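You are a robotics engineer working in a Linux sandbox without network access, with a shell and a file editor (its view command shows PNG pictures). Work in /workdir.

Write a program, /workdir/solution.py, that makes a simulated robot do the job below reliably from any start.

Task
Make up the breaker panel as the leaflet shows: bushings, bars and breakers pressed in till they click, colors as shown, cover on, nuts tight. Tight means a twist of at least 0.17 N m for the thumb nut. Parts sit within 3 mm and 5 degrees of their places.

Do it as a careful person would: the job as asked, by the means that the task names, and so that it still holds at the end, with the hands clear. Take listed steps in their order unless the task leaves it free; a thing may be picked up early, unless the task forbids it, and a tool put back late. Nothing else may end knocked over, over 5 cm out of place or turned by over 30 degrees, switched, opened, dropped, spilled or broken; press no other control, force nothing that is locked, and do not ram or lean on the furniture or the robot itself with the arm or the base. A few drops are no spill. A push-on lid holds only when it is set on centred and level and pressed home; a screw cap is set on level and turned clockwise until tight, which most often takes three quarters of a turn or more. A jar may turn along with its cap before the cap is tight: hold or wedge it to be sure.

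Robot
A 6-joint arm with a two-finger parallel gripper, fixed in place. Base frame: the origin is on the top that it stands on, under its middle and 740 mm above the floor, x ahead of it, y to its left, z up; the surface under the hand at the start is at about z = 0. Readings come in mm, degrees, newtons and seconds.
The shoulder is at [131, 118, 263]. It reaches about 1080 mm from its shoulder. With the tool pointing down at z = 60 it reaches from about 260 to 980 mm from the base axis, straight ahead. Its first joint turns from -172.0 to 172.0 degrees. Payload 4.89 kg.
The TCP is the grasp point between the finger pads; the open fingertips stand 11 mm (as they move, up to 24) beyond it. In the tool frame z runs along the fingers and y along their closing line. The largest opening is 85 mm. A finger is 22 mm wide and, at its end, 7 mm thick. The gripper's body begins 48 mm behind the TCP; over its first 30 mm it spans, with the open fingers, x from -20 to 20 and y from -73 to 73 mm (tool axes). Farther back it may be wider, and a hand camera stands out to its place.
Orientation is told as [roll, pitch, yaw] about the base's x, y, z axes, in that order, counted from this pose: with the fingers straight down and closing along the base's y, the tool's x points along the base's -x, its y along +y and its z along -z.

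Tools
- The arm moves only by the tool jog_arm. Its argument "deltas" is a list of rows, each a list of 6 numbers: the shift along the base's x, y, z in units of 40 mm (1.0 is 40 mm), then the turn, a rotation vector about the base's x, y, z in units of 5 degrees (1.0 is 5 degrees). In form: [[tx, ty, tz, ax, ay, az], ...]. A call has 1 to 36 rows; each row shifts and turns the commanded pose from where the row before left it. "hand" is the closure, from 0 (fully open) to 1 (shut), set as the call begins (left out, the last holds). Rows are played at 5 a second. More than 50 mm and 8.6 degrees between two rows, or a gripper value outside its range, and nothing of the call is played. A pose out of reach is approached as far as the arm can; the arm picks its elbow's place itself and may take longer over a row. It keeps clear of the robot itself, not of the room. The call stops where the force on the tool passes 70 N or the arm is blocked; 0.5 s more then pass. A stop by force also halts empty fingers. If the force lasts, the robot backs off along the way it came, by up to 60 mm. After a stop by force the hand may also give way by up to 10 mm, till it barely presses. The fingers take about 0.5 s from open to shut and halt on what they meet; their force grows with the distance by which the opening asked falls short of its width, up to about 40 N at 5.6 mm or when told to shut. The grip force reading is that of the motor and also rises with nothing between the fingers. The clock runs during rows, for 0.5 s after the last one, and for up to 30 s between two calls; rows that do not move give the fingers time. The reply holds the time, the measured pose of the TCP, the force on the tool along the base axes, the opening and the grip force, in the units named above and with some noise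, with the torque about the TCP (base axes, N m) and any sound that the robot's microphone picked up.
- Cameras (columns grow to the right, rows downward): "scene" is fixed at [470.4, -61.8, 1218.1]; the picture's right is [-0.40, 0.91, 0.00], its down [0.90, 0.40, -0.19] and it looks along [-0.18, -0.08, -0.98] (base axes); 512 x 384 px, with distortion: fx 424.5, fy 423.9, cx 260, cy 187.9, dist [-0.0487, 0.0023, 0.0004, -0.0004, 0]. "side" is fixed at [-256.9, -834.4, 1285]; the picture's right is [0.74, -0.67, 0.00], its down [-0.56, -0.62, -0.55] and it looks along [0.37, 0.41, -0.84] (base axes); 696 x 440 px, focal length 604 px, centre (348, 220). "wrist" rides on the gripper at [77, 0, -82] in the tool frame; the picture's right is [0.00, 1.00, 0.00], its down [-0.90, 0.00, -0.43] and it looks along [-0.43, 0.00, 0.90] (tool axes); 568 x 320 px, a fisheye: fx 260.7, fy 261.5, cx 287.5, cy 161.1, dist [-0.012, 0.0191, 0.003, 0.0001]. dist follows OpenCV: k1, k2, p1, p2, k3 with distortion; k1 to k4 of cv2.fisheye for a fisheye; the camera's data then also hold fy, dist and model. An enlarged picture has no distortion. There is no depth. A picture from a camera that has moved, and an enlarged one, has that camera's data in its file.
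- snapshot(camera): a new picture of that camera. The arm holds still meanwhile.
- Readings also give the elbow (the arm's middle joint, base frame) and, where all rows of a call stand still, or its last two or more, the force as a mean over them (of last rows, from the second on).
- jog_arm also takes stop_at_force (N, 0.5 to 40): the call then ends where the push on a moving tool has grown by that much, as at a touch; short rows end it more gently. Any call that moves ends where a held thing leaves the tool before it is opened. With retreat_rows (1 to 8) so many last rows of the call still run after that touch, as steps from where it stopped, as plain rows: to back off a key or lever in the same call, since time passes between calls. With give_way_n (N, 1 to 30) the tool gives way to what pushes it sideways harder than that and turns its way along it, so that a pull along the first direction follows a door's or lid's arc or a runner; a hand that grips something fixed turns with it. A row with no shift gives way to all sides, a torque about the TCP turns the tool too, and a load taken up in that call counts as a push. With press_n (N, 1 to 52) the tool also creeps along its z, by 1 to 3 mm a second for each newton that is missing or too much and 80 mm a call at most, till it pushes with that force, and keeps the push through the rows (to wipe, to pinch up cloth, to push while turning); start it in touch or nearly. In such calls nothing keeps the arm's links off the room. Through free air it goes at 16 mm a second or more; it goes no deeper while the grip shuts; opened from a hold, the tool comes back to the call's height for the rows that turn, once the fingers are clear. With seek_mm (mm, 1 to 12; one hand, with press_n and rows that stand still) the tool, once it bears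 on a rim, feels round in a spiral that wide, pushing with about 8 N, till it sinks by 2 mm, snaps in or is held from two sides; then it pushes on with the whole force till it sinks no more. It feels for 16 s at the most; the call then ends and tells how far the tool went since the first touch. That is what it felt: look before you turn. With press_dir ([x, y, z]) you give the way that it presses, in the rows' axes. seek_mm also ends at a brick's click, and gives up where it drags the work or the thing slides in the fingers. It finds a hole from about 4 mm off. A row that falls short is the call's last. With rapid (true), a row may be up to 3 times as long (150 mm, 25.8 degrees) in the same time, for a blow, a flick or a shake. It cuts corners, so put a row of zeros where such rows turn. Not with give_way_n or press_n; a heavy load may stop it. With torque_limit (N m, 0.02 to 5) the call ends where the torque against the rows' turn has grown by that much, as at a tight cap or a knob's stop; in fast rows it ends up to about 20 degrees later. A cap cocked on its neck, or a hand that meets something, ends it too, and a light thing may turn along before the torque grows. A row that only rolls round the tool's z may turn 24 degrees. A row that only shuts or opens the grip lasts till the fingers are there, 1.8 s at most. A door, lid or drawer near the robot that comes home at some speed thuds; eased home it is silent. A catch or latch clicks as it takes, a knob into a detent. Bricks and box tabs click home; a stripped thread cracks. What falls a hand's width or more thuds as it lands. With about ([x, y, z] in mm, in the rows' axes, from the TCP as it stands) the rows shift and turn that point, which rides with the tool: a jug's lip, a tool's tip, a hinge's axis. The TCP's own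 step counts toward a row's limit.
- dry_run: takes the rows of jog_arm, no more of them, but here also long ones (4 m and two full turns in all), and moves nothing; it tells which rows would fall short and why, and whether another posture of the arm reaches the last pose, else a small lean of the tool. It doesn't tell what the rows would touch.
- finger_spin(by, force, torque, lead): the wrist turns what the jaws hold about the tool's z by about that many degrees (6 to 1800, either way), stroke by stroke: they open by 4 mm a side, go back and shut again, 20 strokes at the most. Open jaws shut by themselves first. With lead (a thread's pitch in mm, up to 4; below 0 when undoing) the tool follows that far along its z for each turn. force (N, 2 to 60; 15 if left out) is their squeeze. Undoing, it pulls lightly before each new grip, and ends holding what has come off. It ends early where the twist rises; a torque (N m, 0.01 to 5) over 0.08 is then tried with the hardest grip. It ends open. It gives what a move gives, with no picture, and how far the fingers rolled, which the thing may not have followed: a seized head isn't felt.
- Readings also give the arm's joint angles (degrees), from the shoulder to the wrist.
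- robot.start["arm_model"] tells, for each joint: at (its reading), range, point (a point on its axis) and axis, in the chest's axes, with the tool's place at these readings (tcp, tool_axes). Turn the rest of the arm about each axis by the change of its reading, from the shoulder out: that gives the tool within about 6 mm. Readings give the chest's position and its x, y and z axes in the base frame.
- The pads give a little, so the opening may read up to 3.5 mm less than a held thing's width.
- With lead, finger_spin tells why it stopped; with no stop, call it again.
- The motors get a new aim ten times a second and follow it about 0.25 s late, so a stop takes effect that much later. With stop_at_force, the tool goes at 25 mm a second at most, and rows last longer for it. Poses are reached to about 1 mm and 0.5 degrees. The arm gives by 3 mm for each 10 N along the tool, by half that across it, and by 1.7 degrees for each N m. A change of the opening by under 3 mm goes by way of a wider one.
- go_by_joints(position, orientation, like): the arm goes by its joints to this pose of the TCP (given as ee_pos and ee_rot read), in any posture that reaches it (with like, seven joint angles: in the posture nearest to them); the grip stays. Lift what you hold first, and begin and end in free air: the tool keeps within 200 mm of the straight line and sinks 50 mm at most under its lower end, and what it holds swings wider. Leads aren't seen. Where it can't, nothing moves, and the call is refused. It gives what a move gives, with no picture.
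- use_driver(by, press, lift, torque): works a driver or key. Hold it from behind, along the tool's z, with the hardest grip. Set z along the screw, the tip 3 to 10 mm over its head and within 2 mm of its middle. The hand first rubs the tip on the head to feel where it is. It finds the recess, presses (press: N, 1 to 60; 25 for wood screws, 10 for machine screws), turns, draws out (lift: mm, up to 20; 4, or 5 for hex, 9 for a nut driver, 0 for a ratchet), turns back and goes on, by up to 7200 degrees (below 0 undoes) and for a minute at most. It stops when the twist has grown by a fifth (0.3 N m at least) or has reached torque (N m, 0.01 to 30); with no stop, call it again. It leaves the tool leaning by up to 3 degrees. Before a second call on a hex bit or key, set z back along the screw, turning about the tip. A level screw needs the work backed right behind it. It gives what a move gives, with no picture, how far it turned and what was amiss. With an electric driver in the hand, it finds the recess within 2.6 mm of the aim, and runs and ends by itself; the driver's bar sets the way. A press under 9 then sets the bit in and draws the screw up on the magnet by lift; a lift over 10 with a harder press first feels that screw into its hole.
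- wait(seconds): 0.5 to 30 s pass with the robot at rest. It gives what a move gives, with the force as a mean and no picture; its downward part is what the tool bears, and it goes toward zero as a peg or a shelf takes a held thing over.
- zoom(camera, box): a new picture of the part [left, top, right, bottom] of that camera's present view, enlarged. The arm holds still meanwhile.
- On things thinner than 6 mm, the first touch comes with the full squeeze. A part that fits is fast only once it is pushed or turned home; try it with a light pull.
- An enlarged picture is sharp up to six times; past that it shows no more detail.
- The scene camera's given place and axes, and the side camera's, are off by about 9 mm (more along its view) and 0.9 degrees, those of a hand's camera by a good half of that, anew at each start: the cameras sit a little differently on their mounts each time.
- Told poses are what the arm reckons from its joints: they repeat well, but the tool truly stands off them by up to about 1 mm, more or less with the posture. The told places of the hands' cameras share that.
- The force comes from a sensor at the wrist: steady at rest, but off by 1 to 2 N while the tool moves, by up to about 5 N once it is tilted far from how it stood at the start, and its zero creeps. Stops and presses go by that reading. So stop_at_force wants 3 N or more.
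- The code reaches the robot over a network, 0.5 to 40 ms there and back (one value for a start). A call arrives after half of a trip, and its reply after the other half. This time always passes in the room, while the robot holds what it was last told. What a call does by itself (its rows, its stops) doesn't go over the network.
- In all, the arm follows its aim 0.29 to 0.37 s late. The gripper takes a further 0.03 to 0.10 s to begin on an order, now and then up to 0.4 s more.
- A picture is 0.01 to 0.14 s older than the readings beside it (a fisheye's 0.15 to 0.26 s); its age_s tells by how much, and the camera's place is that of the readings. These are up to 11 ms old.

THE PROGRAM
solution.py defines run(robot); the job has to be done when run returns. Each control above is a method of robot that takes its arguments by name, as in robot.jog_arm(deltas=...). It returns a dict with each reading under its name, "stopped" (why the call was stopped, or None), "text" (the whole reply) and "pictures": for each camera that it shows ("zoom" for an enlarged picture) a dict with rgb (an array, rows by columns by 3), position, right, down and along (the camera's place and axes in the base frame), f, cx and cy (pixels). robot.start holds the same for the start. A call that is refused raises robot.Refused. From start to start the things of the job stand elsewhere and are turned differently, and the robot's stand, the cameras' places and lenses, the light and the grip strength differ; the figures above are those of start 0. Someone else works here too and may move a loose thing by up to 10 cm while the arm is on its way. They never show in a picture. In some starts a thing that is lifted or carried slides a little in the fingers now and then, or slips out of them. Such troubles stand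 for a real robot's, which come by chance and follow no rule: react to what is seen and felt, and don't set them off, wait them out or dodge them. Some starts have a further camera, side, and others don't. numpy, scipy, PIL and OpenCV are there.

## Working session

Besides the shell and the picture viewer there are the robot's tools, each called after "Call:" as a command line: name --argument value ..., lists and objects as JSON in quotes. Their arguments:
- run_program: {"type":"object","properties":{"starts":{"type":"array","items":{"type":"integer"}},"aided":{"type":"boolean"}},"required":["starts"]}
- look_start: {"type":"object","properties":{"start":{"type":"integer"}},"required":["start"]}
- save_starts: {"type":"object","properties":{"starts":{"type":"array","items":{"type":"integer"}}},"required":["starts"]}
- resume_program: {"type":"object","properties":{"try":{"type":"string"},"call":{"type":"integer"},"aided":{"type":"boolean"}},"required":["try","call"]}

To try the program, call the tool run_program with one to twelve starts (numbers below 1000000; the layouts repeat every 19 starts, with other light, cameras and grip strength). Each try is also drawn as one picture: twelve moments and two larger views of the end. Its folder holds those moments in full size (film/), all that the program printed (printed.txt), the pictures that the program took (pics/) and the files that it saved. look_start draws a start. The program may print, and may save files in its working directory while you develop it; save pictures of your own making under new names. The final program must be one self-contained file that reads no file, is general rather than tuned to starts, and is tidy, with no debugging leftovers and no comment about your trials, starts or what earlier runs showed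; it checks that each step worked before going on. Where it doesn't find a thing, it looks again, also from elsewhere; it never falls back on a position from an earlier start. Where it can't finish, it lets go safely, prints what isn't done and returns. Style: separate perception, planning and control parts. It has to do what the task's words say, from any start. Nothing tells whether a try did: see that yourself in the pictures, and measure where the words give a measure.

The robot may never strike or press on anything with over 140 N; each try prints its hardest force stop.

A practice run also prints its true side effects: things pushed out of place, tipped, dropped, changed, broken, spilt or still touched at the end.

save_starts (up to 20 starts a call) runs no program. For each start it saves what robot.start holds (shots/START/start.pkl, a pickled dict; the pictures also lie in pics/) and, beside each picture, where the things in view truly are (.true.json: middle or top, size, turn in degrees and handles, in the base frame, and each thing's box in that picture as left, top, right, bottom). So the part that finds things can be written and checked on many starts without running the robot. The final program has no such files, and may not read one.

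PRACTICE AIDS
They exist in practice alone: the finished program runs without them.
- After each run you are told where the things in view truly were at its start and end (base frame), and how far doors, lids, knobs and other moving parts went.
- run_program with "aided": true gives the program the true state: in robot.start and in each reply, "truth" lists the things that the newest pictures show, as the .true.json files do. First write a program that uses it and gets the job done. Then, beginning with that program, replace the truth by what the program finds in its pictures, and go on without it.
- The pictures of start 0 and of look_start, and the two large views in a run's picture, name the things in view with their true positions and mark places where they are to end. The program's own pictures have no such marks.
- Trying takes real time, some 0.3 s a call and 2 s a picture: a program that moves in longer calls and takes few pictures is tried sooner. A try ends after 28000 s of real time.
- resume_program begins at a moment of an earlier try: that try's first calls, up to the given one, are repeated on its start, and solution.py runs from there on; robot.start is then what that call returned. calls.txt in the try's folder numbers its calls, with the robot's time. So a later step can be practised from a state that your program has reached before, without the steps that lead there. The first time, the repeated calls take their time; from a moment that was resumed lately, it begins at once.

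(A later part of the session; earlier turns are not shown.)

```bash
cd /workdir && cat src/d_planning.py
```

```text
# ======================================================================================
# Planning
# ======================================================================================

SHOULDER = np.array([60.0, 0.0, 263.0])
UPPER_ARM, FOREARM, SIDE_STEP, WRIST, HAND = 425.0, 392.0, 134.0, 100.0, 242.0
JOINT_LIMITS = np.array([(-160, 160), (-50, 108), (15, 157.5), (-64, 270), (-165, 165), (-171, 171)], float)
MAST_FOOT, MAST_RADIUS = np.array([-80.0, -173.0]), 57.0
HOVER, CARRY_HEIGHT, STROKE, BAR_ROLL = 90.0, 110.0, 80.0, 8.0
ROUTE_HEIGHTS = (95, 110, 125, 155, 190, 230, 280, 340, 410)
WALK = np.linspace(0, 1, 6)[:, None]


def joints_for(pose, flipped):
    """The six joint angles for a pose of the tool, with the wrist flipped or not; None if out of range."""
    centre, sign = pose[:3, 3] - HAND * pose[:3, 2] - SHOULDER, -1 if flipped else 1
    radius = np.hypot(*centre[:2])
    if radius < SIDE_STEP + 20:
        return None
    pan = np.degrees(np.arctan2(centre[1], centre[0]) - np.arcsin(SIDE_STEP / radius))
    back = turn("z", -pan)[:3, :3]
    x_axis, y_axis, z_axis = (back @ pose[:3, :3]).T
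    link = np.arctan2(sign * z_axis[0], sign * z_axis[2]) - np.pi / 2
    along = np.array([np.sin(link), 0, np.cos(link)])
    out, _, up = back @ centre - WRIST * along
    cosine = (out ** 2 + up ** 2 - UPPER_ARM ** 2 - FOREARM ** 2) / (2 * UPPER_ARM * FOREARM)
    if abs(cosine) > 1:
        return None
    elbow = np.arccos(cosine)
    lift = np.arctan2(out, up) - np.arctan2(FOREARM * np.sin(elbow), UPPER_ARM + FOREARM * cosine)
    pitch = (np.degrees(lift + elbow - link) + 166) % 360 - 76
    joints = np.array([pan, np.degrees(lift), np.degrees(elbow), pitch, sign * np.degrees(np.arccos(z_axis[1])),
                       np.degrees(np.arctan2(along @ y_axis, -along @ x_axis))])
    return joints if np.all((joints >= JOINT_LIMITS[:, 0]) & (joints <= JOINT_LIMITS[:, 1])) else None


def posture(joints):
    """The tool's pose, and the arm's links from the base outward as rows of balls (x, y, z, radius)."""
    lift, elbow, pitch, swing, roll = np.radians(joints[1:])
    plane, side = turn("z", joints[0])[:3, :3], turn("z", joints[0])[:3, 1]

    def ray(angle):
        return plane @ [np.sin(angle), 0, np.cos(angle)]

    link = lift + elbow + np.pi / 2 - pitch
    bend = SHOULDER + UPPER_ARM * ray(lift)
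    wrist = bend + FOREARM * ray(lift + elbow)
    centre = wrist + SIDE_STEP * side + WRIST * ray(link)
    z_axis = np.cos(swing) * side + np.sin(swing) * ray(link + np.pi / 2)
    x_axis = -np.cos(roll) * ray(link) - np.sin(roll) * np.cross(z_axis, ray(link))
    pose = shift(*(centre + HAND * z_axis))
    pose[:3, :3] = np.c_[x_axis, np.cross(z_axis, x_axis), z_axis]
    middle = (bend + wrist) / 2 + 7 * side
    links = [(SHOULDER - 150 * UP, SHOULDER, 72), (SHOULDER, SHOULDER + 160 * side, 62),
             (SHOULDER + 138 * side, bend + 138 * side, 54), (bend + 27 * side, bend + 147 * side, 55),
             (bend + 7 * side, middle, 38), (middle, wrist + 7 * side, 38), (wrist - 13 * side, wrist + 127 * side, 40),
             (centre - 110 * ray(link), centre, 42), (centre - 25 * z_axis, centre + 80 * z_axis, 42)]
    return pose, np.array([np.c_[start + WALK * (end - start), np.full(len(WALK), radius)] for start, end, radius in links])


def solids(shape):
    """A shape's boxes, with each drum as three boxes turned against each other."""
    found = [(np.eye(4), *box) for box in shape.boxes]
    for (radius, bottom, top), angle in itertools.product(shape.drums, (0, 60, 120)):
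        found.append((turn("z", angle), np.array([-radius, -0.58 * radius, bottom]), np.array([radius, 0.58 * radius, top])))
    return found


@functools.lru_cache(maxsize=None)
def hand_points(opening):
    shapes = (gripper_shape(opening), CAMERA_HOUSING)
    return np.vstack([shape.points for shape in shapes] + [shape.corners() for shape in shapes])


def drawn_in(pose, distance):
    return shift(*distance * unit((SHOULDER - pose[:3, 3])[:2])) @ pose


class Space:
    """Tells how far the arm, with its hand open so wide and what it holds, stays from the things around it."""

    def __init__(self, things, opening, load=None):
        boxes = [(inverse(pose @ place), low, high) for shape, pose in things for place, low, high in solids(shape)]
        self.frames, self.lows, self.highs = (np.array(column) for column in zip(*boxes))
        self.hand = hand_points(round(opening))
        if load is not None:
            self.hand = np.vstack([self.hand, apply(load.pose, load.kind.shape.points[::2])])

    def distances(self, points, chosen=slice(None)):
        frames = self.frames[chosen]
        local = points @ frames[:, :3, :3].transpose(0, 2, 1) + frames[:, None, :3, 3]
        outside = np.maximum(np.maximum(self.lows[chosen, None] - local, local - self.highs[chosen, None]), 0)
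        return np.sqrt((outside ** 2).sum(2))

    def clearance(self, joints):
        if joints is None:
            return -1.0
        pose, links = posture(joints)
        hand, outer, inner = apply(pose, self.hand), links[3:].reshape(-1, 4), links[:7].reshape(-1, 4)
        if (np.linalg.norm(outer[:, :2] - MAST_FOOT, axis=1) - outer[:, 3]).min() < MAST_RADIUS:
            return -1.0
        if (cdist(hand, inner[:, :3]) - inner[:, 3]).min() < 27:
            return -1.0
        return float(min((self.distances(outer[:, :3]) - outer[:, 3]).min() - 8, self.hand_gap(pose)))

    def hand_gap(self, pose):
        hand = apply(pose, self.hand)
        return float(self.distances(hand, self.distances(hand[::25]).min(1) < 110).min(initial=60))

    def gap(self, pose, flipped):
        return self.clearance(joints_for(pose, flipped))

    def bottom(self, pose):
        return apply(pose, self.hand)[:, 2].min()

    def lifted(self, pose, height):
        """The pose, raised if need be till the hand and its load are wholly above a height."""
        return raised(pose, max(0.0, height - self.bottom(pose)))

    def route(self, start, goal, flipped, bows=(0,), heights=ROUTE_HEIGHTS):
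        """Legs, each a list of poses, that lead up, across and down to the goal; None if there are none.

        The way across is the lowest that is clear. It goes by the joints, bowed toward the base by one of some amounts.
        """
        for margin, height, bow in itertools.product((20, 8), heights, bows):
            ends = [self.lifted(pose, height) for pose in (start, goal)]
            first, last = (joints_for(pose, flipped) for pose in ends)
            if first is None or last is None:
                continue
            count = int(max(apart(*ends)[0] / 22, np.abs(last - first).max() / 4)) + 2
            shares = np.linspace(0, 1, count)
            across = [drawn_in(posture(first + share * (last - first))[0], bow * np.sin(np.pi * share)) for share in shares]
            across = [raised(pose, level - self.bottom(pose)) for pose, level in zip(across, np.linspace(*map(self.bottom, ends), count))]
            upright = [raised(low, dz) for low, high in zip((start, goal), ends) for dz in np.arange(30, high[2, 3] - low[2, 3], 30)]
            margins = np.full(count, margin)
            margins[[0, -1]] = 3
            if all(self.gap(pose, flipped) >= least for pose, least in zip(across + upright, [*margins] + [3] * len(upright))):
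                return [[ends[0]], across, [goal]]
        return None


def bearing(point):
    return float(np.degrees(np.arctan2(point[1] - SHOULDER[1], point[0] - SHOULDER[0])))


def hub(scene, flipped):
    """A pose over the panel at which the wrist has room to flip."""
    place = apply(scene.panel, [45, 0, 250])
    return shift(*place) @ turn("z", bearing(place) - 25 + 180 * flipped) @ TOOL_DOWN


def plan_routes(scene, space, start, goal, flipped):
    """Chains of legs that lead to a goal: the direct one, a higher one, and one by way of the hub, as far as there are such."""
    for heights in (ROUTE_HEIGHTS, ROUTE_HEIGHTS[4:]):
        legs = space.route(start, goal, flipped, (0, 50, 100) if apart(start, goal)[0] > 200 else (0,), heights)
        if legs is None:
            break
        yield legs
    if scene.panel is not None:
        halves = [space.route(*ends, flipped) for ends in ((start, hub(scene, flipped)), (hub(scene, flipped), goal))]
        if all(halves):
            yield sum(halves, [])


def plan_retreats(space, start, flipped):
    """The poses near a cramped one that are reached without coming closer to anything, the roomiest first."""
    least = min(space.hand_gap(start), 3.0)
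    ways = [[shift(*distance * way) @ start for distance in (8, 20, 35, 50)] for way in sphere(30) if way[2] > -0.1]
    ends = [way[-1] for way in ways if all(space.hand_gap(pose) >= least for pose in way) and space.gap(way[-1], flipped) > 0]
    return sorted(ends, key=lambda pose: -space.gap(pose, flipped) - 0.1 * np.hypot(*(pose[:3, 3] - SHOULDER)[:2]))


def camera_station(target, distance, azimuth, slant):
    """The tool's pose at which the camera looks at a target, heading along the azimuth and slanted from straight down."""
    pose = turn("z", azimuth) @ turn("y", 25.4 - slant) @ TOOL_DOWN
    camera = pose @ CAMERA_IN_TOOL
    pose[:3, 3] = np.asarray(target) - distance * camera[:3, 2] - camera[:3, 3]
    return pose


def plan_stations(scene, target, distance, azimuth, slant):
    """Poses from which the camera sees a target, the nearest to the wished station first."""
    space = Space(scene.things(), 85)
    changes = itertools.product((0, 40, 90, 160, 240), (0, 20, -20, 45, -45, 90, -90, 135, -135), (0, 12, -12, 25, -25))
    for farther, around, steeper in sorted(changes, key=lambda change: change[0] + abs(change[1]) + 3 * abs(change[2])):
        station = camera_station(target, distance + farther, azimuth + around, slant + steeper)
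        eye = (station @ CAMERA_IN_TOOL)[:3, 3]
        sight = [target + 0.35 * (eye - target), eye]
        if space.gap(station, False) >= 25 and not any(hidden(shape, pose, *sight) for shape, pose in scene.fixtures()):
            yield station


def hidden(shape, pose, point, eye):
    return shape.hides(apply(inverse(pose), [point]), apply(inverse(pose), eye))[0]


def plan_search(scene, lead):
    """The points to look around for a lost part: where it was lost, the panel, and then the table from there outward."""
    spots = lattice(np.arange(0, 1000, 200), np.arange(-900, 901, 200), 0)
    spots = [spot for spot in spots if scene.within_ground(spot) > -130 and 230 < np.hypot(*(spot - SHOULDER)[:2]) < 850]
    spots += list(apply(scene.panel, [[0, 85, 0], [0, -85, 0]]))
    spots.sort(key=lambda spot: np.hypot(*(spot - lead)[:2]))
    return [np.r_[spot[:2], 30.0] for spot in [lead, *spots]]


def grip(kind, yaw, lean=0.0, along=0.0):
    """The tool's pose in a part's frame. It closes along y at yaw 0 and leans about its closing line."""
    height = kind.grip_height + 9 * abs(np.sin(np.radians(lean)))
    return (shift(kind.grip_offset, along, height) @ turn("z", yaw) @ turn("y", lean) @ TOOL_DOWN
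            @ shift(z=-fingertip_reach(kind.grip_width)))


def tool_for(goal, held, kind, near):
    """The tool's pose that brings a held part to a goal; of the equal ones, the nearest to a given pose."""
    poses = (goal @ turn("z", angle) @ inverse(held) for angle in kind.symmetries())
    return max(poses, key=lambda pose: np.trace(pose[:3, :3].T @ near[:3, :3]))


@dataclass(eq=False)
class Step:
    """A part's place in the panel's frame, and how the tool best stands when it brings the part there."""
    kind: Kind
    label: str
    place: np.ndarray
    yaw: float
    lean: float = 0.0
    done: bool = False

    def __str__(self):
        return f"{self.kind.name} {self.label}"


def list_steps(breakers):
    steps = [Step(FEEDER_BUSHING, "in hole 1", shift(*HOLES[0], FLOOR_Z - 7), -143, 22)]
    steps += [Step(CABLE_BUSHING, f"in hole {n + 1}", shift(*HOLES[n], FLOOR_Z - 7), 0) for n in (1, 2, 3)]
    steps += [Step(CABLE_BUSHING, "in hole 5", shift(*HOLES[4], FLOOR_Z - 7), -44, -25)]
    steps += [Step(kind, "in its seat", shift(*seat, FLOOR_Z), -90) for kind, seat in zip((NEUTRAL_BAR, GROUND_BAR), BAR_SEATS)]
    slot = 0
    for kind in breakers:
        steps.append(Step(kind, f"in slot {slot + 1}", shift(0, SLOT_Y[slot:slot + kind.slots].mean(), DECK_Z), -90))
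        slot += kind.slots
    steps.append(Step(COVER, "on the studs", shift(z=COVER_Z), -90))
    return steps + [Step(NUT, "on the left stud", shift(0, STUD_Y, NUT_Z), -55, 14),
                    Step(NUT, "on the right stud", shift(0, -STUD_Y, NUT_Z), -90)]


@dataclass
class Pinch:
    """A way to hold a part: the tool's pose in the part's frame as it closes and once the pads have squared the part."""
    grasp: np.ndarray
    hold: np.ndarray
    width: float
    opening: float


@dataclass
class Transfer:
    """How a part is moved: the pinch, the side that the wrist is on and the tool's pose at the goal."""
    part: Part
    pinch: Pinch
    flipped: bool
    place: np.ndarray = None

    @property
    def tool(self):
        return self.part.pose @ self.pinch.grasp

    def hover(self, scene):
        return Space(scene.fixtures(), self.pinch.opening).lifted(raised(backed(self.tool, 40), HOVER - 40), 95)

    def spaces(self, scene):
        things = scene.things(self.part)
        return Space(things, self.pinch.opening), Space(things, self.pinch.width, Part(self.part.kind, inverse(self.pinch.hold)))

    def can_take(self, scene):
        empty, loaded = self.spaces(scene)
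        ends = [(empty, self.hover(scene)), (loaded, drawn_clear(loaded, backed(self.tool, 30)))]
        return not scene.has_failed(self.tool) and all(space.route(pose, hub(scene, self.flipped), self.flipped) for space, pose in ends)

    def can_bring(self, scene):
        empty, loaded = self.spaces(scene)
        return all(space.route(loaded.lifted(self.place, CARRY_HEIGHT), hub(scene, self.flipped), self.flipped) for space in (loaded, empty))


def drawn_clear(space, tool):
    """The tool's pose moved sideways, if need be, till what it holds can rise past the robot's pedestal."""
    pedestal = Space([(PEDESTAL, np.eye(4))], 0)
    for distance, angle in itertools.product((0, 20, 40, 60, 90), (0, -90, 90)):
        moved = shift(*distance * turn("z", angle)[:3, 0]) @ tool
        rises = all(pedestal.distances(apply(raised(moved, dz), space.hand)).min() > 10 for dz in (20, 45, 70))
        if rises and (distance == 0 or space.hand_gap(moved) > 3):
            return moved
    return tool


def grasp_choices(step):
    """Triples of a cost, a grasp and the matching pose of the tool in the frame of the place."""
    kind = step.kind
    if kind.period == 0:
        return [(0, grip(kind, yaw, step.lean), grip(kind, step.yaw, step.lean)) for yaw in range(0, 360, 15)]
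    leans = {"bar": (0, 10, -10, 20, -20), "breaker": (0, 7, -7, 14, -14, 20, -20)}.get(kind.family, (0,))
    alongs = (0, 15, -15, 30, -30) if kind.family == "bar" else (0,)
    return [(0.5 * abs(lean) + 0.5 * abs(along) + 0.02 * abs(wrap(yaw + spin - step.yaw)),
             grip(kind, yaw, lean, along), turn("z", spin) @ grip(kind, yaw, lean, along))
            for yaw, lean, along, spin in itertools.product((90, -90), leans, alongs, range(0, 360, int(kind.period)))]


def plan_fit(scene, step, parts):
    """The easiest way to take one of some parts and bring it to its place in the panel, or None."""
    def gap(room, pose, side, depth):
        return min(room.gap(raised(pose, depth), side), room.gap(room.lifted(raised(pose, HOVER), 115), side))

    kind, goal, choices = step.kind, scene.panel @ step.place, []
    place_space = Space(scene.fixtures(), kind.grip_width)
    for part in parts:
        space = Space(scene.things(part, table=False), kind.grip_width + 18)
        for (cost, grasp, local), side in itertools.product(grasp_choices(step), (False, True)):
            start, end = joints_for(part.pose @ grasp, side), joints_for(goal @ local, side)
            if start is None or end is None or gap(place_space, goal @ local, side, 45) <= 0:
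                continue
            room = min(gap(space, part.pose @ grasp, side, 0), space.hand_gap(backed(part.pose @ grasp, 25)))
            if room > 1.5:
                cost += 6 * side + 3 * max(0, 12 - room) + 0.01 * (abs(end[5] - start[5]) + apart(part.pose, goal)[0])
                choices.append((cost, Transfer(part, Pinch(grasp, grasp, kind.grip_width, kind.grip_width + 18), side, goal @ local)))
    choices.sort(key=lambda choice: choice[0])
    return next((transfer for _, transfer in choices[:30] if transfer.can_take(scene) and transfer.can_bring(scene)), None)


PAD = lattice(np.arange(-10, 11, 2), 0, np.arange(-29, 0, 2))
THROAT_DEPTH, THROAT_HALF_WIDTH = 42.0, 22.0    # behind the fingertips, where the fingers' inner links begin


def yaw_of(closing):
    return float(np.degrees(np.arctan2(-closing[0], closing[1])))


def jams(pose, kind):
    """Whether a part, its pose given from the fingertips, reaches in between the fingers' inner links."""
    x, _, z = apply(pose, kind.shape.points).T
    return bool(np.any((np.abs(x) < THROAT_HALF_WIDTH) & (z < -THROAT_DEPTH)))


def covered(pads, half, level):
    """Where a closing pad, its pose given in a slab's frame, meets the slab's face that lies at some level."""
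    points = apply(pads, PAD)
    points += np.outer((level - points[:, 1]) / pads[1, 1], pads[:3, 1])
    return points[np.all(np.abs(points[:, ::2]) <= half[::2], axis=1)]


def pinches(part):
    """Ways to pinch a part however it lies, with their costs. The closing line may be rolled out of square with its faces."""
    kind = part.kind
    rolls = range(-32, 33, 8 if kind.family == "bar" else 16) if kind.period else [0]
    depths = {"bar": (3, 1.5, 0), "breaker": (3,)}.get(kind.family, (3, -1))
    for (frame, half), sign, roll in itertools.product(kind.slabs, (-1, 1), rolls):
        closing, width = sign * (part.pose @ frame)[:3, 1], 2 * half[1]
        slope = np.degrees(np.arcsin(np.clip(closing[2], -1, 1)))
        if abs(slope + roll) > 42:
            continue
        aims = lattice(*(np.linspace(3 - size, size - 3, min(7, int(size / 8) * 2 + 3)) if size > 5 else 0 for size in half * [1, 0, 1]))
        back, centre = shift(z=-fingertip_reach(width)), apply(inverse(frame), kind.bounds.mean(0))
        for lean in range(-40, 61, 10):
            grasp, hold = (inverse(part.pose @ frame) @ turn("z", yaw_of(closing)) @ turn("x", angle) @ turn("y", lean) @ TOOL_DOWN
                           for angle in (slope + roll, slope))
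            for aim, depth in itertools.product(aims, depths):
                grasp[:3, 3], hold[:3, 3] = aim + depth * grasp[:3, 2], aim + depth * hold[:3, 2]
                contact = min((covered(grasp, half, side * half[1]) for side in (-1, 1)), key=len)
                if len(contact) >= 9 and not jams(inverse(frame @ hold), kind):
                    lever = np.linalg.norm((centre - contact.mean(0))[::2])
                    cost = 400 / len(contact) + 0.3 * lever + 0.8 * abs(roll) + 0.2 * abs(slope + roll) + (lean / 20) ** 2
                    yield cost, Pinch(frame @ grasp @ back, frame @ hold @ back, width, min(85, width + 14 + 0.3 * abs(roll)))


def free_spots(scene, part, count=4):
    """The roomiest places on the table for a part."""
    spots = lattice(np.arange(0, 900, 25), np.arange(-800, 800, 25), scene.table[2, 3])
    reach = np.linalg.norm((spots - SHOULDER)[:, :2], axis=1)
    spots = spots[(reach > 280) & (reach < 720) & (scene.within_ground(spots) > 0.6 * part.kind.radius)]
    space = Space(scene.things(part, table=False), 0)
    room = np.min([space.distances(spots + z * UP).min(0) for z in (10, 80, 160)] + [scene.within_ground(spots) + 60], axis=0)
    room = np.minimum(room, 170) - 0.15 * np.abs(np.linalg.norm((spots - SHOULDER)[:, :2], axis=1) - 480)
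    for _ in range(count):
        best = spots[room.argmax()]
        room[np.linalg.norm(spots - best, axis=1) < 110] = -1e3
        yield best


def placements(scene, part, pinch, up, flipped):
    """Poses in which a pinched part can be laid on the table with a direction of its own pointing up."""
    rest = part.kind.laid(up)
    arm_space = Space(scene.things(part), pinch.opening)
    part_space = Space(scene.things(part, table=False), pinch.opening, Part(part.kind, inverse(pinch.hold)))
    for spot, around in itertools.product(free_spots(scene, part), (0, 30, -30, 60, -60, 90, -90, 135, -135, 180)):
        goal = shift(*spot) @ turn("z", bearing(spot) + around + 180 * flipped - yaw_of((rest @ pinch.hold)[:3, 1])) @ rest
        tool = goal @ pinch.hold
        hand = apply(tool, part_space.hand)
        if scene.within_ground(hand[hand[:, 2] < 140]).min() < -50:
            continue
        if part_space.hand_gap(tool) > 15 and all(arm_space.gap(backed(tool, dz), flipped) > 0.5 for dz in (0, 40, 90)):
            yield goal


def regrasps(part):
    """Pairs of a pinch and the direction of the part's that it can bring up, those first that get it nearest to upright."""
    kind, options = part.kind, []
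    ranks, ups = (np.array(column) for column in zip(*kind.rests))
    floors = (kind.corners @ ups.T).min(0)
    hand = functools.lru_cache()(lambda width: np.vstack([gripper_shape(width).corners(), CAMERA_HOUSING.corners()]))
    for cost, pinch in pinches(part):
        heights = (apply(pinch.hold, hand(pinch.width)) @ ups.T).min(0) - floors
        leans = np.degrees(np.arccos(np.clip(-ups @ pinch.hold[:3, 2], -1, 1)))
        costs = 100 * ranks + (leans / 20) ** 2 + 60 * np.abs(ups @ pinch.hold[:3, 1]) + 1e3 * ((heights < 1.5) | (leans > 62))
        if costs.min() < 1e3:
            narrow = replace(pinch, opening=pinch.width + 0.55 * (pinch.opening - pinch.width))
            options += [(cost + costs.min() + extra, one, ups[costs.argmin()]) for extra, one in ((0, pinch), (20, narrow))]
    return [option[1:] for option in sorted(options, key=lambda option: option[0])]


def plan_relocation(scene, part, step):
    """A way to put a part on a free spot of the table: upright and fit to be taken for its step, or else a turn nearer to that."""
    space, refused = functools.lru_cache()(lambda opening, without: Space(scene.things(without), opening)), set()
    for pinch, up in regrasps(part):
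        tool, around = part.pose @ pinch.grasp, space(round(pinch.opening), None)
        sort = (*tool[:3, :3].round(1).ravel(), *np.round(tool[:3, 3] / 25), *up)
        if sort in refused or not all(around.hand_gap(backed(tool, dz)) > 1.5 for dz in (0, 12, 25, 40)) or scene.has_failed(tool):
            continue
        if not all(space(round(opening), part).hand_gap(tool) > 0.5 for opening in np.linspace(pinch.width + 1, pinch.opening, 4)[:3]):
            continue
        refused.add(sort)
        for transfer in (Transfer(part, pinch, side) for side in (False, True)):
            if not (around.gap(tool, transfer.flipped) > 0 and transfer.can_take(scene)):
                continue
            for goal in itertools.islice(placements(scene, part, pinch, up, transfer.flipped), 12):
                transfer.place = goal @ pinch.hold
                if transfer.can_bring(scene) and (up[2] < 1 or can_fit_from(scene, step, part, goal)):
                    return transfer
    return None


def plan_return(scene, load, tool, opening, flipped):
    """A pose of the tool at which its load stands on a free spot the way up that it is held; None if there is none."""
    hold, up = inverse(load.pose), max((up for _, up in load.kind.rests), key=lambda up: up @ (tool @ load.pose)[2, :3])
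    loaded = Space(scene.things(), opening, load)
    for goal in placements(scene, load, Pinch(hold, hold, opening, min(85, opening + 14)), up, flipped):
        if any(plan_routes(scene, loaded, backed(tool, 30), loaded.lifted(goal @ hold, CARRY_HEIGHT), flipped)):
            return goal @ hold
    return None


def can_fit_from(scene, step, part, pose):
    after = copy.copy(scene)
    after.loose = [other for other in scene.loose if other is not part]
    return plan_fit(after, step, [Part(part.kind, pose)]) is not None


def plan_press(scene, step, part):
    """The pose at which the shut fingers have pressed a part home and the side that the wrist is on; None if there is none."""
    space, roll = Space(scene.things(part), 0), BAR_ROLL * (step.kind.family == "bar")
    top = scene.panel @ step.place @ shift(*step.kind.press_point) @ turn("y", roll)
    for side, (yaw, lean) in itertools.product((False, True), ((step.yaw, step.lean), (step.yaw + 180, -step.lean))):
        tool = top @ turn("z", yaw) @ turn("y", lean) @ TOOL_DOWN @ shift(z=-fingertip_reach(0))
        if not scene.has_failed(tool) and space.gap(raised(tool, 1), side) > 0 and space.route(raised(tool, HOVER), hub(scene, side), side):
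            return tool, side
    return None


def drags(scene, part):
    """Shifts along the table that give a part no less room overhead, the best first. One that is blocked may roll it over."""
    things, points = scene.things(part, table=False), apply(part.pose, part.kind.shape.points) + 2.5 * UP
    space, found = Space(things, 0), []
    cone = np.vstack([radius * sphere(25)[sphere(25)[:, 2] > 0.2] for radius in (30, 60, 100)])

    def sunk(way):
        return max(0, -min(shape.distance(apply(inverse(pose), points + way)).min() for shape, pose in things))

    def room(point):
        cramps = [np.hypot(*(point - SHOULDER)[:2]) - 360, scene.within_ground(point) + 20]
        return np.minimum(space.distances(point + cone).min(0), 25).mean() + 0.02 * np.minimum(cramps, 0).sum()

    for angle in range(0, 360, 45):
        way = turn("z", heading(scene.panel) + angle)[:3, 0]
        free = len(list(itertools.takewhile(lambda run: sunk(run * way) < sunk(0) + 1, range(1, 61))))
        way = way * (60 if free == 60 else 0.7 * free if free > 7 else 20)
        found.append((room(part.middle + way * (1 if free > 7 else 0.3)) - room(part.middle), way))
    return [way for gain, way in sorted(found, key=lambda option: -option[0]) if gain > -0.2]


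def bearings(part):
    """Points on top of a part that a finger can bear on: at its middle and, on a long one, toward its ends."""
    points, extent = apply(part.pose, part.kind.shape.points), np.ptp(part.kind.bounds, axis=0)
    along = part.pose[:3, extent.argmax()]
    for share in (0, 0.3, -0.3) if extent.max() > 100 else (0,):
        near = points[np.abs((points - part.middle) @ along - share * extent.max()) < max(12, np.median(extent) / 2)]
        yield near[near[:, 2] > near[:, 2].max() - 2].mean(0)


def course(way):
    """The direction of a shift along the table, as a pose."""
    return turn("z", yaw_of(way))


def plan_drag(scene, part):
    """Where the shut fingers bear on a part, how far they draw it for more room, and the wrist's side; None if they can't."""
    space = Space(scene.things(part, table=False), 0)
    slants = [(0, 0), (10, 0), (-10, 0), (0, 15), (0, -15), (22, 0), (-22, 0), (0, 30), (0, -30), (35, 0), (-35, 0)]
    ways = [way for way in drags(scene, part) if not scene.has_failed(course(way))]
    for way, top, slant, yaw, side in itertools.product(ways, list(bearings(part)), slants, range(0, 360, 45), (False, True)):
        tool = shift(*top) @ turn("yxz", (*slant, heading(scene.panel) + yaw)) @ TOOL_DOWN
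        tool = tool @ shift(*np.clip(60 * tool[2, :2], [-10, -6], [10, 6]), -fingertip_reach(0))
        path = [shift(*share * way) @ raised(tool, dz) for share, dz in ((0, 0), (0.5, 0), (1, 0), (0, 40), (1, 40))]
        if all(space.gap(pose, side) > 1.5 for pose in path) and all(space.route(pose, hub(scene, side), side) for pose in path[3:]):
            return tool, way, side
    return None


def plan_strokes(scene, step, flipped):
    """The tool's pose at the start of each stroke on a nut, and the side that the wrist is on."""
    space, middle = Space(scene.fixtures(), 30), 16.0 * np.sign(step.place[1, 3])
    for side, yaw in itertools.product((flipped, not flipped), (-90, 90)):
        arc = [scene.panel @ step.place @ grip(NUT, yaw + middle + spin) for spin in np.linspace(STROKE / 2, -STROKE / 2, 7)]
        if all(space.gap(raised(pose, dz), side) > 0 for pose in arc for dz in (0, 30)):
            return arc[0], side
    raise Trouble("the hand can't turn the nut")
```

```bash
cd /workdir && cat src/e_control.py
```

```text
# ======================================================================================
# Control
# ======================================================================================

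class Trouble(Exception):
    """A move did not work out; it may be tried again."""


class Unreachable(Trouble):
    """The arm can't get to a pose."""


class Defeat(Exception):
    """The job can't be finished."""


STILL = [0.0] * 6
ROW_UNITS = np.array([40.0] * 3 + [5.0] * 3)


def rows_along(poses, pace):
    """Rows of at most `pace` mm along a chain of poses, with a gentle start and end."""
    lengths = [max(distance / pace, angle / 7.0, 1e-6) for distance, angle in map(apart, poses, poses[1:])]
    marks = np.r_[0, np.cumsum(lengths)]
    shares = np.ones(int(marks[-1]) + 2 if marks[-1] > 1 else 1)
    shares[[0, -1]] = 0.5
    stops = np.minimum(np.r_[0, np.cumsum(shares)] * marks[-1] / shares.sum(), marks[-1])
    chain = np.array(poses)
    places = np.array([np.interp(stops, marks, column) for column in chain[:, :3, 3].T]).T
    turns = Slerp(marks, Rotation.from_matrix(chain[:, :3, :3]))(stops)
    return (np.c_[np.diff(places, axis=0), (turns[1:] * turns[:-1].inv()).as_rotvec(degrees=True)] / ROW_UNITS).tolist()


def closure(opening):
    return float(np.clip(1 - opening / 85.5, 0, 1))


def split_drifts(drifts):
    """The camera's told places differ from the tool's by a shift in the base frame and by one in the tool's.

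    From pairs of the tool's axes and that difference: the first shift, and what is left unexplained of the last pair.
    """
    matrix = np.vstack([np.diag([0.1, 0.1, 2.0, 0.1, 0.1, 0.1])] + [np.c_[np.eye(3), axes] for axes, _ in drifts])
    values = np.concatenate([np.zeros(6)] + [drift for _, drift in drifts])
    fit = least_squares(lambda shifts: matrix @ shifts - values, np.zeros(6), lambda _: matrix.copy(), loss="soft_l1", f_scale=0.3)
    return fit.x[:3], float(np.linalg.norm(fit.fun[-3:]))


class Arm:
    """The robot's controls, in terms of poses. It keeps the last reading and notes the sounds."""

    def __init__(self, robot):
        self.robot, self.reading, self.lens = robot, robot.start, Lens()
        self.fisheye = robot.start["pictures"]["wrist"]
        self.drifts, self.sounds = [], []
        self.offset = np.zeros(3)   # from the tool's told places to the frame of the pictures, which is the one used
        self.load = None        # the part in the fingers, with its pose in the tool's frame
        self.load_width = 0.0

    @property
    def told_pose(self):
        return shift(*self.reading["ee_pos"]) @ turn("xyz", self.reading["ee_rot"]) @ TOOL_DOWN

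    @property
    def pose(self):
        return shift(*self.offset) @ self.told_pose

    @property
    def opening(self):
        return self.reading["grip_width"]

    @property
    def flipped(self):
        return self.reading["joint angles"][5] < 0

    def call(self, control, **arguments):
        try:
            self.reading = getattr(self.robot, control)(**arguments)
        except self.robot.Refused as refusal:
            raise Trouble(f"{control} was refused: {refusal}")
        self.sounds += [line for line in self.reading["text"].splitlines() if line.startswith("heard")]
        return self.reading["stopped"]

    def holds_load(self):
        return self.load is not None and self.opening > max(3.0, self.load_width - 4.0)

    def check_load(self):
        if self.load and not self.holds_load():
            raise Trouble(f"the {self.load.kind.name} slipped out of the fingers")

    def heard(self, *words):
        return any(word in sound for sound in self.sounds for word in words)

    def jog(self, rows, **options):
        """Play rows; returns why they were stopped, or None."""
        for start in range(0, len(rows), 36):
            stopped = self.call("jog_arm", deltas=rows[start:start + 36], **options)
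            if stopped:
                return stopped
        return None

    def reaches(self, poses):
        """Whether the robot itself holds that the arm can pass through some poses."""
        chain = [self.pose] + [poses[index] for index in np.linspace(len(poses) - 1, 0, min(36, len(poses))).astype(int)[::-1]]
        try:
            reply = self.robot.dry_run(deltas=[(step / ROW_UNITS).tolist() for step in map(difference, chain, chain[1:])])
        except self.robot.Refused:
            return False
        return "would fall short" not in reply["text"]

    def follow(self, legs, pace=45.0, **options):
        """Pass through free air along legs of poses, and check the arrival."""
        rows, here = [], self.pose
        for leg in legs:
            if max(apart(here, leg[-1])) > 0.2:
                rows += rows_along([here, *leg], pace) + [STILL]
                here = leg[-1]
        stopped = self.jog(rows or [STILL], **options)
        self.check_load()
        distance, angle = apart(self.pose, here)
        if stopped:
            raise Trouble(f"the arm was stopped: {stopped}")
        if distance > 6 or angle > 3:
            raise Unreachable(f"the arm fell short by {distance:.0f} mm and {angle:.0f} degrees")

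    def move(self, goal, pace=45.0, **options):
        self.follow([[goal]], pace, **options)

    def rise(self, height, pace=30.0):
        self.move(raised(self.pose, height), pace)

    def settle(self, goal, tolerance=0.4):
        """Trim away what the joints' friction leaves of a move."""
        for _ in range(4):
            error = difference(self.pose, goal)
            if np.hypot(*error[:2]) < tolerance and abs(error[2]) < 1 and np.abs(error[3:]).max() < 0.5:
                break
            self.jog([(0.6 * error / ROW_UNITS).tolist()])

    def touch(self, goal, force, pace=4.0):
        """Move slowly toward a goal; true if something was touched on the way."""
        stopped = self.jog(rows_along([self.pose, goal], pace), stop_at_force=force)
        self.check_load()
        return bool(stopped)

    def press(self, force, seconds=1.0, **options):
        return self.jog([STILL] * round(5 * seconds), press_n=force, press_dir=[0, 0, -1], **options)

    def ease(self):
        """Take the push off what the hand presses on."""
        if self.reading["force"][2] > 3:
            self.jog(rows_along([self.pose, raised(self.pose, 0.3 * self.reading["force"][2])], 10))

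    def set_opening(self, opening):
        self.jog([STILL] * 2, hand=closure(opening))

    def flip(self, goal, joints):
        self.call("go_by_joints", position=(goal[:3, 3] - self.offset).tolist(), like=np.insert(joints, 2, 0).tolist(),
                  orientation=Rotation.from_matrix((goal @ TOOL_DOWN)[:3, :3]).as_euler("xyz", degrees=True).tolist())

    def picture(self, target, radius):
        """An enlarged view of the things within a radius of a point, taken with the arm at rest."""
        for _ in range(3):
            self.call("wait", seconds=0.5)
            local = apply(inverse(self.pose @ CAMERA_IN_TOOL), target)
            distance, size = np.linalg.norm(local), np.array(self.fisheye["rgb"].shape[1::-1])
            half = np.minimum(np.arctan(radius / distance) * self.fisheye["f"], size * [0.37, 0.5])
            middle = unit(local[:2]) * np.arccos(local[2] / distance) * self.fisheye["f"] + [self.fisheye["cx"], self.fisheye["cy"]]
            middle = np.clip(middle, half, size - half)
            reply = self.robot.zoom(camera="wrist", box=[int(edge) for edge in np.r_[middle - half, middle + half]])
            view = View(reply["pictures"]["zoom"], self.lens, distance)
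            drift = difference(self.told_pose @ CAMERA_IN_TOOL, view.told)
            self.drifts.append((self.told_pose[:3, :3], drift[:3]))
            self.offset, unexplained = split_drifts(self.drifts)
            if unexplained < 0.7 and np.linalg.norm(drift[3:]) < 0.25:
                break
        view.screen([(gripper_shape(self.opening), self.pose), (PEDESTAL, np.eye(4))])
        return view
```

```bash
cd /workdir && sed -n 1,330p src/f_job.py
```

```text
# ======================================================================================
# The job
# ======================================================================================

SURVEY_STATIONS = [(340, -75), (590, -84), (630, -68), (590, -52), (340, -33), (590, -30), (590, -8), (590, 16), (360, 35)]
CALIBRATION_STATIONS = [(-70, 250, -90, 25), (70, 250, -90, 25), (70, 260, 0, 0), (-70, 260, 0, 15),
                        (-40, 270, 70, 25), (-20, 370, -45, 0)]
SEARCH_STATIONS = [(0, 3), (-70, 28), (70, 28), (0, -20)]
CLOSE_STATIONS = [(-50, 22), (50, 22), (0, -12)]
SEARCH_REACH, SURE, MOVES_PER_STEP = 150.0, 0.55, 24


class Rover:
    """Takes the hand and its camera about the scene, and picks things up and puts them down."""

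    def __init__(self, arm, scene):
        self.arm, self.scene = arm, scene

    def space(self, opening=0.0):
        return Space(self.scene.things(), max(self.arm.opening, opening), self.arm.load)

    def route(self, space, goal):
        arm = self.arm
        return next((legs for legs in plan_routes(self.scene, space, arm.pose, goal, arm.flipped) if arm.reaches(sum(legs, []))), None)

    def retreat(self):
        """Get out of a cramped posture; false if it isn't one or that doesn't work."""
        arm, space = self.arm, self.space()
        if space.gap(arm.pose, arm.flipped) >= 15 and arm.reaches([raised(arm.pose, 100)]):
            return False
        roomier = next((pose for pose in plan_retreats(space, arm.pose, arm.flipped) if arm.reaches([pose])), None)
        return roomier is not None and not arm.touch(roomier, 10)

    def flip(self):
        """Bring the wrist to its other side."""
        arm, flipped = self.arm, self.arm.flipped
        goal = hub(self.scene, not flipped)
        for dz in (0, 40, 80):
            self.travel(raised(hub(self.scene, flipped), dz), flipped)
            try:
                return arm.flip(raised(goal, dz), joints_for(raised(goal, dz), not flipped))
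            except Trouble as trouble:
                print(f"flipping the wrist: {trouble}")
        raise Unreachable("the wrist can't be flipped")

    def travel(self, goal, flipped=False, opening=None):
        arm = self.arm
        if flipped != arm.flipped:
            self.flip()
        space = self.space(opening or 0)
        legs = self.route(space, goal) or (self.retreat() and self.route(space, goal))
        if not legs:
            raise Unreachable("no clear way for the arm")
        arm.follow(legs, 32.0 if arm.load else 45.0, **({} if opening is None else {"hand": closure(opening)}))

    def look(self, target, radius, distance, azimuth, slant):
        """A view of a point from the wished station, or from the nearest one that the arm can get to."""
        for station in itertools.islice(plan_stations(self.scene, target, distance, azimuth, slant), 10):
            try:
                self.travel(station, False, 85)
            except Unreachable:
                continue
            return self.arm.picture(target, radius)
        raise Trouble("no station to look from")

    def lower(self, tool, slack=0.0):
        """Come down to a pose, or to within some slack of it if something is in the way."""
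        arm = self.arm
        over = backed(tool, min(40, arm.pose[2, 3] - tool[2, 3]))
        legs = [[raised(over, arm.pose[2, 3] - over[2, 3])], [over], [tool]]
        if not arm.reaches(sum(legs, [])):
            raise Unreachable("the arm can't get down there")
        arm.follow(legs[:1])
        if not any(arm.touch(pose, 7) for pose in ([over] if abs(tool[2, 1]) > 0.05 else []) + [tool]):
            arm.settle(tool)
        elif apart(arm.pose, tool)[0] < slack:
            arm.ease()
        else:
            raise Trouble("the hand met something on its way down")

    def grasp(self, transfer):
        """Close the fingers on a part from over it."""
        arm, part, pinch = self.arm, transfer.part, transfer.pinch
        self.lower(transfer.tool, 0 if self.scene.stands(part) else 3)
        arm.set_opening(0)
        if part.kind.family == "bar" and pinch.width == part.kind.grip_width and self.scene.stands(part) and arm.opening > 6:
            arm.set_opening(pinch.width + 3.5)
            arm.touch(raised(transfer.tool, -6), 4, pace=1.5)
            if arm.opening > pinch.width + 4.7:
                arm.rise(3.0, pace=3.0)
            arm.set_opening(0)
        if not max(4, 0.35 * pinch.width) < arm.opening < pinch.opening - 1.5:
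            raise Trouble(f"the fingers missed the {part.kind.name}")
        held = inverse(arm.pose) @ transfer.tool @ inverse(pinch.hold)
        held[1, 3] -= apply(held, pinch.hold[:3, 3])[1]
        arm.load, arm.load_width = Part(part.kind, held), min(arm.opening, pinch.width)

    def carry(self, tool):
        """Lift the load clear and bring it over a pose of the tool."""
        arm, space = self.arm, self.space()
        start, lifted = arm.pose, backed(arm.pose, 30)
        clear = drawn_clear(space, lifted)
        if arm.touch(lifted, 20):
            arm.touch(start, 25)
            self.let_go(min(85, arm.opening + 8))
            raise Trouble("it is caught on something")
        if apart(lifted, clear)[0] > 1:
            arm.touch(clear, 10)
        self.travel(space.lifted(tool, CARRY_HEIGHT), arm.flipped)

    def let_go(self, opening):
        arm = self.arm
        arm.ease()
        arm.load = None
        arm.set_opening(opening)
        way = [backed(arm.pose, 30)] if abs(arm.pose[2, 1]) > 0.05 else []
        if any(arm.touch(pose, 12) for pose in way) or arm.touch(self.space().lifted(raised(arm.pose, 20), 105), 12):
            raise Trouble("the hand caught on something on its way up")

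    def set_down(self, tool):
        """From over a pose, put the load on the table, feeling for it."""
        arm = self.arm
        arm.settle(raised(tool, arm.pose[2, 3] - tool[2, 3]))
        lowest = self.scene.table[2, 3] + 0.5 - apply(tool, hand_points(round(arm.opening)))[:, 2].min()
        if not arm.touch(raised(tool, 14), 6):
            arm.touch(raised(tool, max(lowest, -25)), 4, pace=1.2)
        self.let_go(min(85, arm.opening + 14))

    def drag(self, tool, way, flipped):
        """Draw a part along under the shut fingers."""
        arm = self.arm
        self.travel(raised(tool, HOVER), flipped, 0)
        if arm.touch(raised(tool, -25), 4):
            arm.jog(rows_along([arm.pose, shift(*way) @ arm.pose], 3), press_n=7, press_dir=[0, 0, -1], stop_at_force=25)
        self.let_go(0)


class Scout:
    """Finds out what stands where."""

    def __init__(self, rover):
        self.rover, self.scene, self.lens = rover, rover.scene, rover.arm.lens

    def survey(self, round_):
        stations = [(radius + 35 * round_, azimuth + 9 * round_ * (-1) ** round_) for radius, azimuth in SURVEY_STATIONS]
        return [self.rover.look(apply(shift(*SHOULDER[:2]) @ turn("z", azimuth), [radius, 0, 0]), 260, 520, azimuth, 3)
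                for radius, azimuth in stations]

    def find_fixtures(self):
        """Find the panel and the leaflet roughly; returns the views of the table."""
        for round_ in range(3):
            views = self.survey(round_)
            self.lens.balance(views)
            panel_score, panel = find_panel(views)
            leaflet_score, leaflet = find_leaflet(views, panel)
            if panel_score > 0.6 and leaflet_score > 0.25:
                self.scene.panel, self.scene.leaflet = panel, leaflet
                return views
        raise Trouble("the panel or the leaflet can't be found")

    def calibrate_on_panel(self):
        scene, views = self.scene, []
        for round_ in range(3):
            views += [self.rover.look(apply(scene.panel, [-10, y, DECK_Z]), 130, distance + 20 * round_,
                                      heading(scene.panel) + azimuth + 12 * round_, slant)
                      for y, distance, azimuth, slant in CALIBRATION_STATIONS]
            panel = calibrate(views, self.lens, scene.panel)
            if panel is not None:
                scene.panel = panel
                return
            self.lens.mount = np.eye(4)
        raise Trouble("the views of the panel don't agree")

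    def read_order(self, views):
        """The breakers that the leaflet shows, from slot 1 on."""
        scene = self.scene
        score, leaflet = find_leaflet(views, scene.panel)
        scene.leaflet = leaflet if score > 0.25 else scene.leaflet
        for distance, around, slant in ((280, 0, 35), (320, 20, 42), (320, -20, 28), (380, 0, 45)):
            view = self.rover.look(apply(scene.leaflet, LEAFLET_VIEW_MIDDLE), 85, distance, heading(scene.leaflet) + around, slant)
            reading = read_leaflet(view, scene.leaflet)
            if reading is not None:
                scene.leaflet, order = reading
                return order
        raise Trouble("the leaflet can't be read")

    def take_stock(self, views, steps):
        """Find the parts that the steps need; while some are missing, the table is surveyed again from other stations."""
        scene = self.scene
        for round_ in range(3):
            views = views + (self.survey(round_) if round_ else [])
            for view in views[-len(SURVEY_STATIONS):]:
                view.screen(scene.fixtures())
            scene.loose = find_parts(views, [step.kind for step in steps], scene.table, scene.panel[:3, 3], 620)
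            if not missing(scene, steps):
                break
        corners = [apply(part.pose, part.kind.corners) for part in scene.loose] + [apply(scene.panel, PANEL.corners())]
        scene.ground = ConvexHull(np.vstack(corners)[:, :2]).equations

    def picture(self, target, radius):
        view = self.rover.arm.picture(target, radius)
        view.screen(self.scene.fixtures())
        return view

    def inspect(self, part):
        """Look at a standing part from where the hand is, and make sure that it lies about where it was thought to."""
        view = self.picture(part.middle, part.kind.radius + 30)
        seen = refit(view, part.kind, part.pose)
        if seen.score < 0.6:
            seen = max([seen] + find_parts([view], [part.kind], self.scene.table, part.middle, 25), key=lambda one: one.score)
        if seen.score < 0.45:
            self.scene.loose.remove(part)
            raise Trouble(f"the {part.kind.name} is no longer where it was")
        spin = wrap(heading(seen.pose) - heading(part.pose))
        spin = (spin + part.kind.period / 2) % part.kind.period - part.kind.period / 2 if part.kind.period else 0
        before, part.pose = part.pose, shift(*seen.pose[:3, 3]) @ turn("z", heading(part.pose) + spin)
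        if apart(before, part.pose)[0] > 12 or abs(spin) > 10:
            raise Trouble(f"the {part.kind.name} has been moved")

    def look_in_hand(self, guess):
        """The load's pose in the tool's frame, as the camera sees it; None if it isn't seen near the guess."""
        arm, kind = self.rover.arm, self.rover.arm.load.kind
        middle = apply(arm.pose @ guess, [kind.grip_offset, 0, kind.bounds[1, 2] / 2])
        view = self.picture(middle, min(kind.radius, 100 if kind is COVER else 60) + 18)
        arm.check_load()
        return find_in_hand(view, kind, arm.pose, guess)

    def views_of(self, middle, radius, distance, stations):
        views = [self.rover.look(middle, radius, distance, bearing(middle) + around, slant) for around, slant in stations]
        for view in views:
            view.screen(self.scene.fixtures() + [(part.kind.shape, part.pose) for part in self.scene.fitted])
        return views

    def still_there(self, views, part):
        view = clearest(views, part.middle)[0]
        if not self.scene.stands(part):
            seen = refit_freely(views, part.kind, part.pose)
            return seen.score > 0.5 and np.all(seen.off(part.pose) < (2.5, 2.5, 5))
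        return view.sees(apply(part.pose, part.kind.corners)).mean() < 0.7 or refit(view, part.kind, part.pose).score > 0.45

    def look_closely(self, part, views, guesses):
        """A part that was made out roughly in some views, as closer ones show it."""
        scene = self.scene
        scene.loose.append(part)
        try:
            close = self.views_of(part.middle, part.kind.size + 40, 230, CLOSE_STATIONS)
        finally:
            scene.loose.remove(part)
        for view in close:
            view.screen([(other.kind.shape, other.pose) for other in scene.loose])
        return find_tumbled(close + views[:1], scene, part.kind, part.middle, 36, [part.pose, *guesses])

    def check_leaflet(self):
        """See where the leaflet stands now: a falling part may have shifted it."""
        scene = self.scene
        for around in (0, -25):
            view = self.rover.look(apply(scene.leaflet, [40, -30, 0]), 260, 520, heading(scene.leaflet) + around, 3)
            score, leaflet = find_leaflet([view], scene.panel)
            if score > 0.3:
                scene.leaflet = leaflet
                return

    def search_around(self, middle, steps, lead):
        """Check the parts near a point, and look there for those that the steps need. Returns the doubtful finds."""
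        scene, doubtful = self.scene, []
        views = self.views_of(middle, SEARCH_REACH + 40, 340, SEARCH_STATIONS)
        gone = [part for part in scene.loose if np.hypot(*(part.middle - middle)[:2]) < SEARCH_REACH and not self.still_there(views, part)]
        scene.loose = [part for part in scene.loose if part not in gone]
        for view in views:
            view.screen([(part.kind.shape, part.pose) for part in scene.loose])
        for kind in missing(scene, steps):
            guesses = [scene.panel @ step.place for step in steps[:1] if step.kind is kind]
            guesses += [part.pose for part in [lead, *gone] if part.kind is kind]
            standing = [part.pose for part in find_parts(views[:1], [kind], scene.table, middle, SEARCH_REACH, scene.loose)]
            part = find_tumbled(views, scene, kind, middle, SEARCH_REACH, standing + guesses)
            if part.score > 0.24 and not (part.score > 0.6 and scene.stands(levelled(part, scene.table))):
                part = self.look_closely(part, views, guesses)
            if part.score > SURE:
                scene.loose.append(levelled(part, scene.table))
                for view in views:
                    view.screen([(kind.shape, part.pose)])
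            else:
                doubtful.append(levelled(part, scene.table))
        return doubtful

    def account_for(self, steps, lead):
        """Search, from where a part was last known to be, till every part that some steps need is known.

        The longer the search lasts, the less clear a find has to be. A second round looks from elsewhere.
        """
        scene, doubtful = self.scene, []
        spots = plan_search(scene, lead.middle)
        if missing(scene, steps) and Space([(LEAFLET, scene.leaflet)], 0).distances(spots[0][None]).min() < 200:
            self.check_leaflet()
        for count, middle in enumerate(spots + [spot + [55, -45, 0] for spot in spots]):
            if not missing(scene, steps):
                return
            try:
                doubtful += self.search_around(middle, steps, lead)
            except Trouble as trouble:
                print(f"searching: {trouble}")
            least = np.interp(count, [1, 3, len(spots)], [SURE, 0.48, 0.38])
            for part in sorted(doubtful, key=lambda find: -find.score):
                if part.score > least and part.kind in missing(scene, steps) and not any(map(part.overlaps, scene.loose)):
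                    scene.loose.append(part)
        if missing(scene, steps):
            raise Defeat(f"the {missing(scene, steps)[0].name} can't be found")


def missing(scene, steps):
    return list((Counter(step.kind for step in steps) - Counter(part.kind for part in scene.loose)).elements())


class Fitter:
    """Puts the held part into its place, each family in its own way. `tool` is the pose that has it seated."""

    def __init__(self, rover):
        self.rover, self.arm, self.scene = rover, rover.arm, rover.scene

    def height_over(self, tool):
        return self.arm.pose[2, 3] - tool[2, 3]

    def click_in(self, tool):
        """Press what is under the hand home, and make sure that it clicks."""
        arm = self.arm
        arm.touch(raised(tool, -5), 12, pace=2.5)
        for seek in (2.5, 4.0):
            if not arm.heard("snap"):
```

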